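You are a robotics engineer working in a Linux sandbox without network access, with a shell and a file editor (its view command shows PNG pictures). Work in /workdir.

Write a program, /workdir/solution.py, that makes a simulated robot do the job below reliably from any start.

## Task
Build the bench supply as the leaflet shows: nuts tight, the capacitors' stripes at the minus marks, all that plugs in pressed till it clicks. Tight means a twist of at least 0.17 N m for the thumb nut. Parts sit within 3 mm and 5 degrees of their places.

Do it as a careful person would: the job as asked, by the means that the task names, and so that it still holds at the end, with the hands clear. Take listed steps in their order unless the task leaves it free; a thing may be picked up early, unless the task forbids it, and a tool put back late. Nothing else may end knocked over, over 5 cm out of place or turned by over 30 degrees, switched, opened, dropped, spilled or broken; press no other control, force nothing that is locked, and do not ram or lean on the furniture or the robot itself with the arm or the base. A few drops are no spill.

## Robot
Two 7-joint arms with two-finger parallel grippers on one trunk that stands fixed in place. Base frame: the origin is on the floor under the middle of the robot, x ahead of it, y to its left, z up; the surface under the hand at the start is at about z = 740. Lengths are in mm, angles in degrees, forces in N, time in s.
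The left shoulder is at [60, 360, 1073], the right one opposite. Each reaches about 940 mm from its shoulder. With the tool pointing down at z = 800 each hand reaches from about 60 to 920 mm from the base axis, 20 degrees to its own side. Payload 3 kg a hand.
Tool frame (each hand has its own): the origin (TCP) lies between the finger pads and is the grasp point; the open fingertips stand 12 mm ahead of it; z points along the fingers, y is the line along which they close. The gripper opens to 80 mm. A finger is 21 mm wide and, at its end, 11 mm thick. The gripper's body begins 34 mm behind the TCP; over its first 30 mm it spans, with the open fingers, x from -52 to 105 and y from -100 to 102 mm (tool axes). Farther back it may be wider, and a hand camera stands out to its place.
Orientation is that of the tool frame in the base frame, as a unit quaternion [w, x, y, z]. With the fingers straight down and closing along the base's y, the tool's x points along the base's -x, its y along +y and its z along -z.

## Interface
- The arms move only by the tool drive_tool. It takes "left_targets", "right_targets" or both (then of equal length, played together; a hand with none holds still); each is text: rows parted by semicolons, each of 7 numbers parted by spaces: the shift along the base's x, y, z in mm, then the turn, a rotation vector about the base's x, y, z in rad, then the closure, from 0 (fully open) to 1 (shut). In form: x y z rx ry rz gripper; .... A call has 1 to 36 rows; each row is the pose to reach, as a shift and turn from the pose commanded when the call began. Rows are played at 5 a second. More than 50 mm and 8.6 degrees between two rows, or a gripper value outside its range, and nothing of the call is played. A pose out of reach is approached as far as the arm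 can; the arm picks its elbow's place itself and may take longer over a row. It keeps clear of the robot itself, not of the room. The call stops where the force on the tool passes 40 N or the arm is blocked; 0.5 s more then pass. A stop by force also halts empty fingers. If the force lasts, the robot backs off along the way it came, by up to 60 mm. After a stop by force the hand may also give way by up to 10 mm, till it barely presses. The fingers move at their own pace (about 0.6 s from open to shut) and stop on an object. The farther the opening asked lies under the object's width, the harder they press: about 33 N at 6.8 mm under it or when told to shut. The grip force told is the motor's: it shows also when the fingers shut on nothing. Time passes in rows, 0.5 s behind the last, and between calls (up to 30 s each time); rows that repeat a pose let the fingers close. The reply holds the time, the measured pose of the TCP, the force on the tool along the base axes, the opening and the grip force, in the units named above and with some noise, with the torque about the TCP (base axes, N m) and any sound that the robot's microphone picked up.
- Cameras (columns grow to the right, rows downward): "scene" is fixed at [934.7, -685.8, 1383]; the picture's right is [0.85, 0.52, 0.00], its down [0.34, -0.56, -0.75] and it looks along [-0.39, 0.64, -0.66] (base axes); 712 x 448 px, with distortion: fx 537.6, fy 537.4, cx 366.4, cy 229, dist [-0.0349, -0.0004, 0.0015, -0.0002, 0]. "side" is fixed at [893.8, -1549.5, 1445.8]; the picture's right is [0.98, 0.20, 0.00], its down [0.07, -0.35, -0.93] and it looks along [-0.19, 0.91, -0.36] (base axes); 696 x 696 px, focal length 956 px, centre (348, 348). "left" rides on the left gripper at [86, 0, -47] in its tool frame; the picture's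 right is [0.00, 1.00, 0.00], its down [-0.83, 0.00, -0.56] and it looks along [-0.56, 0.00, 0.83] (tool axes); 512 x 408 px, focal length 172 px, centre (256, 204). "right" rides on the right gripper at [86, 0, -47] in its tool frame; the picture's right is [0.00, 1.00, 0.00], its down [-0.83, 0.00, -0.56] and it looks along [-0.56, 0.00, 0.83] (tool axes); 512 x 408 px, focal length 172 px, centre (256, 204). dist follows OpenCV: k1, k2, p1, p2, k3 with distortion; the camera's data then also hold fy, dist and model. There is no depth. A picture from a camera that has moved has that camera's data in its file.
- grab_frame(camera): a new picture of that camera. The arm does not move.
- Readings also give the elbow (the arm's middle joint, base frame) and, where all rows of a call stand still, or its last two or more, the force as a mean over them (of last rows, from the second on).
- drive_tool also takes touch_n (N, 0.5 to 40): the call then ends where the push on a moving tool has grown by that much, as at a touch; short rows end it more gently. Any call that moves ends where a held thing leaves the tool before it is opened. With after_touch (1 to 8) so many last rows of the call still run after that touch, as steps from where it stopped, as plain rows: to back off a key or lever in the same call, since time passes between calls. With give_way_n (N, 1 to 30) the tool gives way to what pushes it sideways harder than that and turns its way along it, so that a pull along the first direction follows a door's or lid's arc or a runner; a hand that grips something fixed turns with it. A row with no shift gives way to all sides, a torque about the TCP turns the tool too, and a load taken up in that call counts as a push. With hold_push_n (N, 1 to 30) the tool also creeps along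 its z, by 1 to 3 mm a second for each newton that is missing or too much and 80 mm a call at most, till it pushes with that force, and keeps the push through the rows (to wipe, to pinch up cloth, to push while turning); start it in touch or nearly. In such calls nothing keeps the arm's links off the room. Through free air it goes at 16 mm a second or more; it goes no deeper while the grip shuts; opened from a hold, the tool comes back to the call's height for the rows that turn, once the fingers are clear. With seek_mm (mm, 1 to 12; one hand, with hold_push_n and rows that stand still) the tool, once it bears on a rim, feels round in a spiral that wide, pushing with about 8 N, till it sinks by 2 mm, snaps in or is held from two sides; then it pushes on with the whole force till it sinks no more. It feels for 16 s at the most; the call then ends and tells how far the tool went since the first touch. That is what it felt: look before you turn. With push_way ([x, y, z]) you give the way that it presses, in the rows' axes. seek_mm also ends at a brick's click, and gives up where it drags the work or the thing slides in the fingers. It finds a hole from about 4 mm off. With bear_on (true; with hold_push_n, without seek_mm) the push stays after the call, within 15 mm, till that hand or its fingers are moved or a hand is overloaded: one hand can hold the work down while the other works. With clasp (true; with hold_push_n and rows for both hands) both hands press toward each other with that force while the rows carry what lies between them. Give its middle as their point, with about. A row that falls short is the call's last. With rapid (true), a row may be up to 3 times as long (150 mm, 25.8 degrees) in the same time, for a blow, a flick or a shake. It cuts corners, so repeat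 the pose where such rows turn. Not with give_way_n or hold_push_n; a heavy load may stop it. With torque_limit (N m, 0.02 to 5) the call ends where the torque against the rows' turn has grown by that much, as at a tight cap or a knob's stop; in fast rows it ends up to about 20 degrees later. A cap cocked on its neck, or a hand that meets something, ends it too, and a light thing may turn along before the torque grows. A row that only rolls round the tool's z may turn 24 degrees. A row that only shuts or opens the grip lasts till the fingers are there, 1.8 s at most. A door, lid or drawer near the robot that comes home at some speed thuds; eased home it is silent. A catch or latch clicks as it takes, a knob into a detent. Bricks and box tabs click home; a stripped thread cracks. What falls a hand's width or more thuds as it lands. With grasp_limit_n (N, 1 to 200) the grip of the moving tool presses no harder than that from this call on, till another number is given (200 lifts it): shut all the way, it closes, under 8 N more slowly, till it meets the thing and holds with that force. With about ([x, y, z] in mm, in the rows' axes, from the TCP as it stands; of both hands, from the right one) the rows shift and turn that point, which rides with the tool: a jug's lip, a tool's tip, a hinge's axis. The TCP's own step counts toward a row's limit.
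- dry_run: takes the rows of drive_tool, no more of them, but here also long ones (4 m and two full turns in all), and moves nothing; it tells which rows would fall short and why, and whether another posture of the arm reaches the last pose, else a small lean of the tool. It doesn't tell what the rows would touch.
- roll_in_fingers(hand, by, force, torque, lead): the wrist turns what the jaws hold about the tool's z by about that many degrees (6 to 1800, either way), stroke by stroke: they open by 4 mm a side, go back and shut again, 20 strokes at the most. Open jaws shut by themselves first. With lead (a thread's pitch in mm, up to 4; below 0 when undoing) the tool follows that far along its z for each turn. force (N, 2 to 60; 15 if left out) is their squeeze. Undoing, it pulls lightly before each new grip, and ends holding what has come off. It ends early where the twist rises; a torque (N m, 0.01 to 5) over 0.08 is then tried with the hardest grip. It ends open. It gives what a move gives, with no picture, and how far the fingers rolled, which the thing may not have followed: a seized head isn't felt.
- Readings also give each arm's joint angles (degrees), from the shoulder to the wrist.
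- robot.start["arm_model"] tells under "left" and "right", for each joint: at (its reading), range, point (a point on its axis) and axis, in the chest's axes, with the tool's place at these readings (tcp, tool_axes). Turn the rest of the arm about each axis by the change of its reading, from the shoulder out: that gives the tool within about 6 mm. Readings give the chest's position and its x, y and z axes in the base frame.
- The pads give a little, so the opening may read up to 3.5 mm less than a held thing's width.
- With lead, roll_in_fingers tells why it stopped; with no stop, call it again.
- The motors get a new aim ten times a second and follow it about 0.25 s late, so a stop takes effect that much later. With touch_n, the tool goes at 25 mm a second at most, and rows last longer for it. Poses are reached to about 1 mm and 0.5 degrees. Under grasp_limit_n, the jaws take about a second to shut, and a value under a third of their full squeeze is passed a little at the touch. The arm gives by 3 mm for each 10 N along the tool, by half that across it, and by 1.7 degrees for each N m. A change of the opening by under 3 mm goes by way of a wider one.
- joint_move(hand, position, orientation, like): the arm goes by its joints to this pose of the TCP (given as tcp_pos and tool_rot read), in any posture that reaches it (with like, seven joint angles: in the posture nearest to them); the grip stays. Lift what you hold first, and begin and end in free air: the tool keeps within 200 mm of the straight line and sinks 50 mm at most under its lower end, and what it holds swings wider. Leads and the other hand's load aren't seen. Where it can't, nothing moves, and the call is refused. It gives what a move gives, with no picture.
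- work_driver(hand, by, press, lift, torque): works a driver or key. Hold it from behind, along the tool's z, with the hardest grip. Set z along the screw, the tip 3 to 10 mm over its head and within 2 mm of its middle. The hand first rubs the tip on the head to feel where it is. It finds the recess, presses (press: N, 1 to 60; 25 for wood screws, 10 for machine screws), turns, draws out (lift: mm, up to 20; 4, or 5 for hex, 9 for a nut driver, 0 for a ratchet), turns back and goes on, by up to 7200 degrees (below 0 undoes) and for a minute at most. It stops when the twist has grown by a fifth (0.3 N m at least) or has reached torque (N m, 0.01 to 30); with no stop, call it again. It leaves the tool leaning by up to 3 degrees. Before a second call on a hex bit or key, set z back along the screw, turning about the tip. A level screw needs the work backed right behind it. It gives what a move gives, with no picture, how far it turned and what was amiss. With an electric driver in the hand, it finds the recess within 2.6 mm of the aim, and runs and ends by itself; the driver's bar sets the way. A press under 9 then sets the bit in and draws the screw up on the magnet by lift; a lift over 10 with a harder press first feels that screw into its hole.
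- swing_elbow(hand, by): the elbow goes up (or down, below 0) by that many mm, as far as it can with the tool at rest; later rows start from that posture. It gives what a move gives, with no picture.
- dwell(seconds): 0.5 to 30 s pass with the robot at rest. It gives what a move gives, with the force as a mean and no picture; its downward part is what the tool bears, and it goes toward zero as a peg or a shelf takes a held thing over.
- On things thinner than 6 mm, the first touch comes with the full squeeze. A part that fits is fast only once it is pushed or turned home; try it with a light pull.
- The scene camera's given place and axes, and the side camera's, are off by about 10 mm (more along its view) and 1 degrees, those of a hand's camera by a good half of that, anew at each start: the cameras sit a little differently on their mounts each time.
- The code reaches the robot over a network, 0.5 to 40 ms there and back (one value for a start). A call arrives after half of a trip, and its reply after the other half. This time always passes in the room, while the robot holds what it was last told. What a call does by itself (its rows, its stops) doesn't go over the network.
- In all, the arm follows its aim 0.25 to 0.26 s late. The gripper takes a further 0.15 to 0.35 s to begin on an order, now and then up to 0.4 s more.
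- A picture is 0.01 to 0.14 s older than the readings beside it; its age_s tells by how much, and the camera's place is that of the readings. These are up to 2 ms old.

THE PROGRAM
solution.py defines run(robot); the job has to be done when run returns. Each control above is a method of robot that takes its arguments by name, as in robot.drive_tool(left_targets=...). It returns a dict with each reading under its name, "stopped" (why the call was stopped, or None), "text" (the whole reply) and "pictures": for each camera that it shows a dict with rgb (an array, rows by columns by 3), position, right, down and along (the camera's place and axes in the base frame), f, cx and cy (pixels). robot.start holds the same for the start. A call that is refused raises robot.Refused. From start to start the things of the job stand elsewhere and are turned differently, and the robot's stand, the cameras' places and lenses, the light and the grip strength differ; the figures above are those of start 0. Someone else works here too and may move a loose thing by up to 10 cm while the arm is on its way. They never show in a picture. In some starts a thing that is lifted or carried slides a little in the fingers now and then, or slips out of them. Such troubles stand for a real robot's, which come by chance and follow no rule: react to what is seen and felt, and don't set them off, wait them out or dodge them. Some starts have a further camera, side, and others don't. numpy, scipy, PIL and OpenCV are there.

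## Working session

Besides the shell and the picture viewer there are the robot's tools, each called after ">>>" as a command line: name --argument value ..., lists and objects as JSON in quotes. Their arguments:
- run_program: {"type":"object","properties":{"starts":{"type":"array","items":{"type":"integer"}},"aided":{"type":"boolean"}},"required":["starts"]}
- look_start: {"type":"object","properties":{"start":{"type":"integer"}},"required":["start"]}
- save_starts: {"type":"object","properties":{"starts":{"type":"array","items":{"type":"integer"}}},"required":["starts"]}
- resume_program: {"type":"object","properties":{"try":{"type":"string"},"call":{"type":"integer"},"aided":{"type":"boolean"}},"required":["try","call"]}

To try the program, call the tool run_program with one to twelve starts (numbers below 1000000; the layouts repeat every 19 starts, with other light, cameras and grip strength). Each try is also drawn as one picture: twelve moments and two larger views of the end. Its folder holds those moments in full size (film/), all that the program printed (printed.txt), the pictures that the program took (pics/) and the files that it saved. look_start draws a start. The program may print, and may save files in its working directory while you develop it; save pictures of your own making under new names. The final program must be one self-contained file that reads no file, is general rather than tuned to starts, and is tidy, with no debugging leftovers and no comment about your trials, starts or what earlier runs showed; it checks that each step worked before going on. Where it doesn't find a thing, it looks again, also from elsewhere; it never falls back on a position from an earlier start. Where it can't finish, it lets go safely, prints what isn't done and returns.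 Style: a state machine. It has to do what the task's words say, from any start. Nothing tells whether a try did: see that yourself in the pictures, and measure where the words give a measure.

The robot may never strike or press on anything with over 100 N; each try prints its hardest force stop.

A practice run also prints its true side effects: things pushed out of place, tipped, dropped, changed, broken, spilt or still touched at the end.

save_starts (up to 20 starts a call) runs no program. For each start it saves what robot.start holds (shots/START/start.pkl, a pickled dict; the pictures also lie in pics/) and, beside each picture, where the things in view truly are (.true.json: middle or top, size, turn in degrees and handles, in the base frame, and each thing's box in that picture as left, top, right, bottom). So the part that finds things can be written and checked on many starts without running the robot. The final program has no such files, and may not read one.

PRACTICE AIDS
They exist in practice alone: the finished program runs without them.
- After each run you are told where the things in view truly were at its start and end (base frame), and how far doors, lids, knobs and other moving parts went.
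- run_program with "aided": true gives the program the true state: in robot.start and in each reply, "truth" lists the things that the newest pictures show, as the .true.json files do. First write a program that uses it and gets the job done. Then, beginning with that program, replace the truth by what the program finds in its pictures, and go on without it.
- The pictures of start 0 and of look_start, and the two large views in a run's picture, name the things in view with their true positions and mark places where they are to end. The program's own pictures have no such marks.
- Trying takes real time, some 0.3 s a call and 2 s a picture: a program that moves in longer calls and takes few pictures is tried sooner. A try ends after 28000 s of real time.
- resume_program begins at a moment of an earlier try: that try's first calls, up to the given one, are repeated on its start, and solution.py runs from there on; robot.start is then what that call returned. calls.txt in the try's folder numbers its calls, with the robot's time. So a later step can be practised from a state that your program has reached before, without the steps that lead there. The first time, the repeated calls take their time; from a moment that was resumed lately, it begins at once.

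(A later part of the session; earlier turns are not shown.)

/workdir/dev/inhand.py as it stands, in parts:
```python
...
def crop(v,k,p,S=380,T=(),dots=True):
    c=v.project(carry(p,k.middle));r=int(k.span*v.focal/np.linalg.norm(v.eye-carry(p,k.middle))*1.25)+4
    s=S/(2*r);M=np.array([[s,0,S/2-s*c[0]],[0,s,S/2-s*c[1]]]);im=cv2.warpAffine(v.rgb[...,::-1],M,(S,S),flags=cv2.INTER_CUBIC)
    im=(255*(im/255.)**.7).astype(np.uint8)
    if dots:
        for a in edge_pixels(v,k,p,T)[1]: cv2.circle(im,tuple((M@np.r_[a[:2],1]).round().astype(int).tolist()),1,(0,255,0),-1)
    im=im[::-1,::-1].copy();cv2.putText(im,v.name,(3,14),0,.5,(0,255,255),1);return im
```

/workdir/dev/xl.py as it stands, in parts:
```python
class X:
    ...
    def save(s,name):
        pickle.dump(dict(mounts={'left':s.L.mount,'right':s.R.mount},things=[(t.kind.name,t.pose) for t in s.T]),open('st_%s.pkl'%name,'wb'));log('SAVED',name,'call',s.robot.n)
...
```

```bash
cd /workdir; cat runs/039_start255/printed.txt | uniq -c; wc -l runs/039_start255/calls.txt; sed -n '1,3p' runs/039_start255/calls.txt | cut -c1-300; ls runs/039_start255/pics | tail -8; grep -n "def find_leaflet" -A32 src/*.py | cut -d- -f3- 
```

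```text
      1 choose: there is no way to take the fan
      1 pick: the fingers did not get the blue knob
     20 drag: the blue knob could not be taken as it lay
      1 not done: step 10, the blue knob
846 runs/039_start255/calls.txt
1 1.9 s joint_move
2 4.5 s drive_tool
3 5.6 s joint_move
898_right.json
898_right.png
900_right.json
900_right.png
902_right.json
902_right.png
904_right.json
904_right.png
src/e_find.py:266:def find_leaflet(points, front):
    """The steep plane that most of the points lie on: its normal toward front and a point on it."""
    points = points[(points[:, 2] > TABLE + 20) & (points[:, 2] < TABLE + 300)]
    best, chance = points[:0], np.random.default_rng(0)
    for _ in range(400 if len(points) > 30 else 0):
        a, b, c = points[chance.choice(len(points), 3, replace=False)]
        normal = np.cross(b - a, c - a)
        normal /= np.linalg.norm(normal) + 1e-9
        near = points[np.abs((points - a) @ normal) < 2]
        if 0.1 < abs(normal[2]) < 0.8 and len(near) > len(best):
            best = near
    if len(best) < 30:
        return None
    middle = best.mean(0)
    normal = np.linalg.svd(best - middle, full_matrices=False)[2][2]
    return normal * np.sign((front - middle) @ normal), middle


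def stripe_contrast(pose, views, others):
    """How much paler a capacitor at this pose is on its -y side than next to it; a little, if that is not seen."""
    bearings = np.radians(np.array([-50, -40, -8, 0, 8, 40, 50]) - 90)
    ways = np.c_[np.cos(bearings), np.sin(bearings), 0 * bearings] @ pose[:3, :3].T
    side = pose[:3, 3] + 10.9 * ways + np.arange(10, 30, 4)[:, None, None] * pose[:3, 2]
    total, weights = 0.015, 0.05
    for view in views:
        sight = (view.eye - side[2, 3]) / np.linalg.norm(view.eye - side[2, 3])
        flanks = [i for i in (0, 1, 5, 6) if ways[i] @ sight > 0.3]
        if flanks and ways[3] @ sight > 0.35 and view.clear(side.reshape(-1, 3), others).all():
            colours = np.log(view.sample(view.project(side)).clip(0) + 4)
            pale = np.median(colours[..., 2] - 0.6 * colours[..., 0], axis=0)
            total += (ways[3] @ sight) * (pale[2:5].min() - pale[flanks].mean())
            weights += ways[3] @ sight
    return total / weights
```

```bash
cd /tmp/bash_jobs.$UID && ls -ltd --time-style=full-iso * | head -8 | awk '{print $7,$9}'; cd /workdir; md5sum solution.py; python3 dev/lint.py | tail -3
```

```text
06:16:26.813018987 e565cee3016b
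04:14:00.273348912 7ef011df4754
02:06:19.993692927 c2750c9df9e9
20:26:35.470608373 2ae8f3a0c2a2
18:56:30.417970107 585133a2ba08
9d5f2d4c6f7bb6b6233e95ae2298c905  solution.py
unused def let_go
unused def finish
2313
```

>>> run_program --starts '[256]'

```text
start 256: the program ran to its end; ended at 948 s after 547 calls; force stops 0; side effects: none; picture: runs/041_start256/film.png
truly, at the start (base frame, mm): supply chassis middle [581.0, -73.0, 774.0], turned -50.0 degrees; ring transformer middle [357.0, 88.0, 755.0], turned -40.0 degrees; clamp disc middle [429.0, 32.0, 746.0], turned -52.0 degrees; board spacer middle [554.0, 138.0, 747.0], turned -41.0 degrees; board spacer middle [489.0, 156.0, 747.0], turned -16.0 degrees; regulator board middle [576.0, 187.0, 757.0], turned -45.0 degrees; cooling fan middle [890.0, -266.0, 760.0], turned -20.0 degrees; thumb nut middle [406.0, 152.0, 748.0], turned -49.0 degrees; thumb nut middle [442.0, 99.0, 748.0], turned -56.0 degrees; thumb nut middle [504.0, 96.0, 748.0], turned -41.0 degrees; smoothing capacitor middle [732.0, -286.0, 765.0], turned -45.0 degrees; smoothing capacitor middle [770.0, -325.0, 765.0], turned -45.0 degrees; square rectifier middle [694.0, -248.0, 755.0], turned -45.0 degrees; cube relay middle [750.0, -192.0, 780.0], turned -45.0 degrees; fuse carrier middle [786.0, -228.0, 765.0], turned -45.0 degrees; heat sink middle [824.0, -265.0, 791.0], turned -45.0 degrees
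truly, at the end (base frame, mm): supply chassis middle [582.0, -73.0, 774.0], turned -50.0 degrees; ring transformer middle [556.0, 28.0, 765.0], turned 0.0 degrees; clamp disc middle [554.0, 28.0, 786.0], turned -58.0 degrees; board spacer middle [475.0, -10.0, 756.0], turned -41.0 degrees; board spacer middle [575.0, -134.0, 756.0], turned -16.0 degrees; regulator board middle [525.0, -73.0, 768.0], turned -50.0 degrees; cooling fan middle [644.0, -77.0, 769.0], turned -50.0 degrees; thumb nut middle [555.0, 28.0, 800.0], turned -67.0 degrees; thumb nut middle [576.0, -134.0, 773.0], turned -72.0 degrees; thumb nut middle [474.0, -10.0, 773.0], turned -60.0 degrees; smoothing capacitor middle [516.0, -61.0, 787.0], turned -50.0 degrees; smoothing capacitor middle [535.0, -83.0, 787.0], turned -50.0 degrees; square rectifier middle [497.0, -38.0, 777.0], turned -50.0 degrees; cube relay middle [554.0, -106.0, 781.0], turned -50.0 degrees; fuse carrier middle [590.0, -12.0, 776.0], turned -50.0 degrees; heat sink middle [615.0, -42.0, 776.0], turned -51.0 degrees
```

View /workdir/runs/041_start256/film.png

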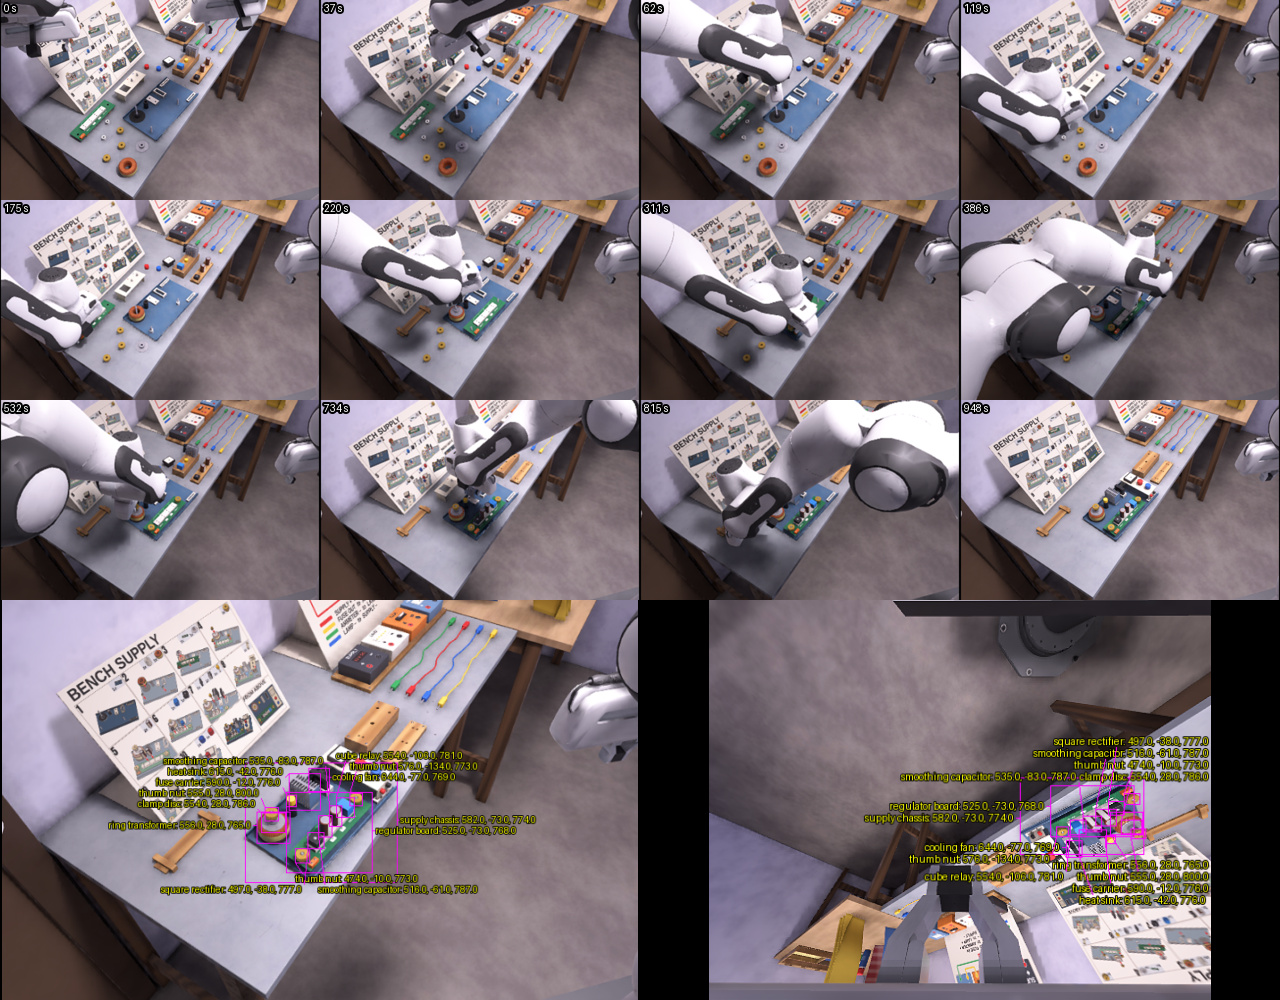

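```bash
cd /workdir; echo "printed:"; cat runs/041_start256/printed.txt; md5sum solution.py runs/041_start256/solution.py; grep -n -E "open\(|pickle|truth|import " solution.py; ls runs/041_start256/film
```

```text
printed:
9d5f2d4c6f7bb6b6233e95ae2298c905  solution.py
9d5f2d4c6f7bb6b6233e95ae2298c905  runs/041_start256/solution.py
2:import heapq
3:import itertools
4:import math
5:import re
6:from dataclasses import dataclass, field, replace
7:from enum import Enum
8:from functools import cache, cached_property
10:import cv2
11:import numpy as np
12:from scipy.ndimage import maximum_filter1d
13:from scipy.optimize import least_squares
14:from scipy.spatial import ConvexHull, KDTree
15:from scipy.spatial.transform import Rotation
00_0s.png
01_37s.png
02_62s.png
03_119s.png
04_175s.png
05_220s.png
06_311s.png
07_386s.png
08_532s.png
09_734s.png
10_815s.png
11_948s.png
```

```bash
cd /workdir; python3 -c "
from PIL import Image
im=Image.open('runs/041_start256/film/11_948s.png');w,h=im.size
im.crop((int(.33*w),int(.3*h),int(.68*w),int(.75*h))).resize((996,806),Image.LANCZOS).save('dev/a.png')"
```

```text
(no output)
```

View /workdir/dev/a.png

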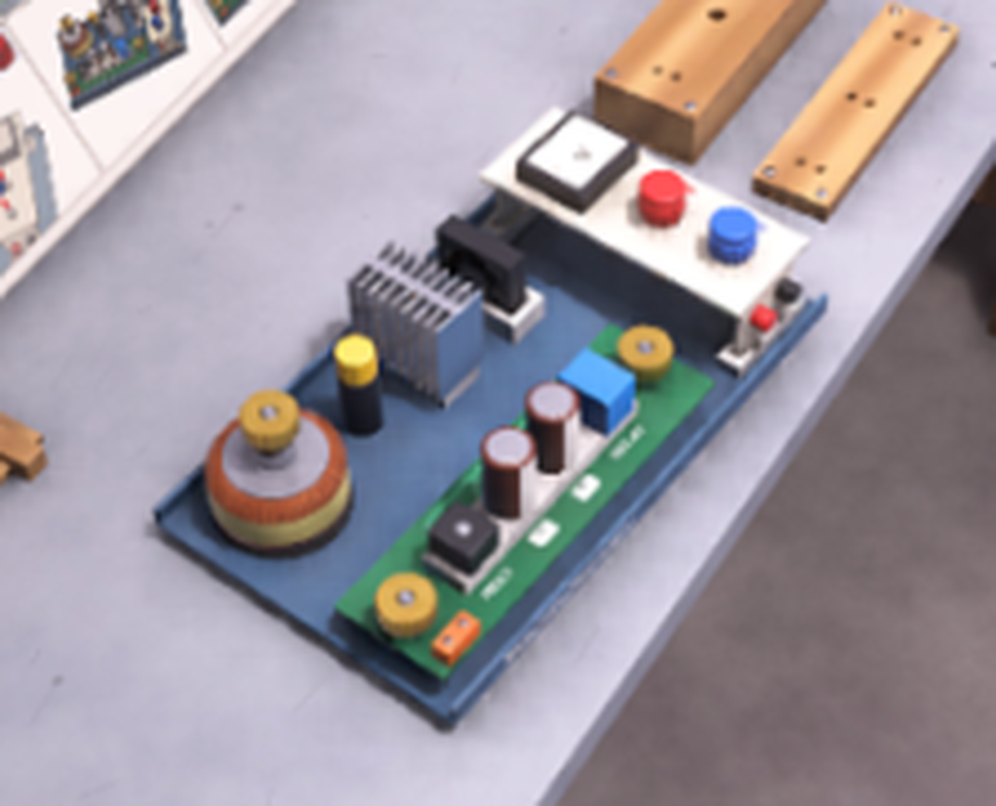

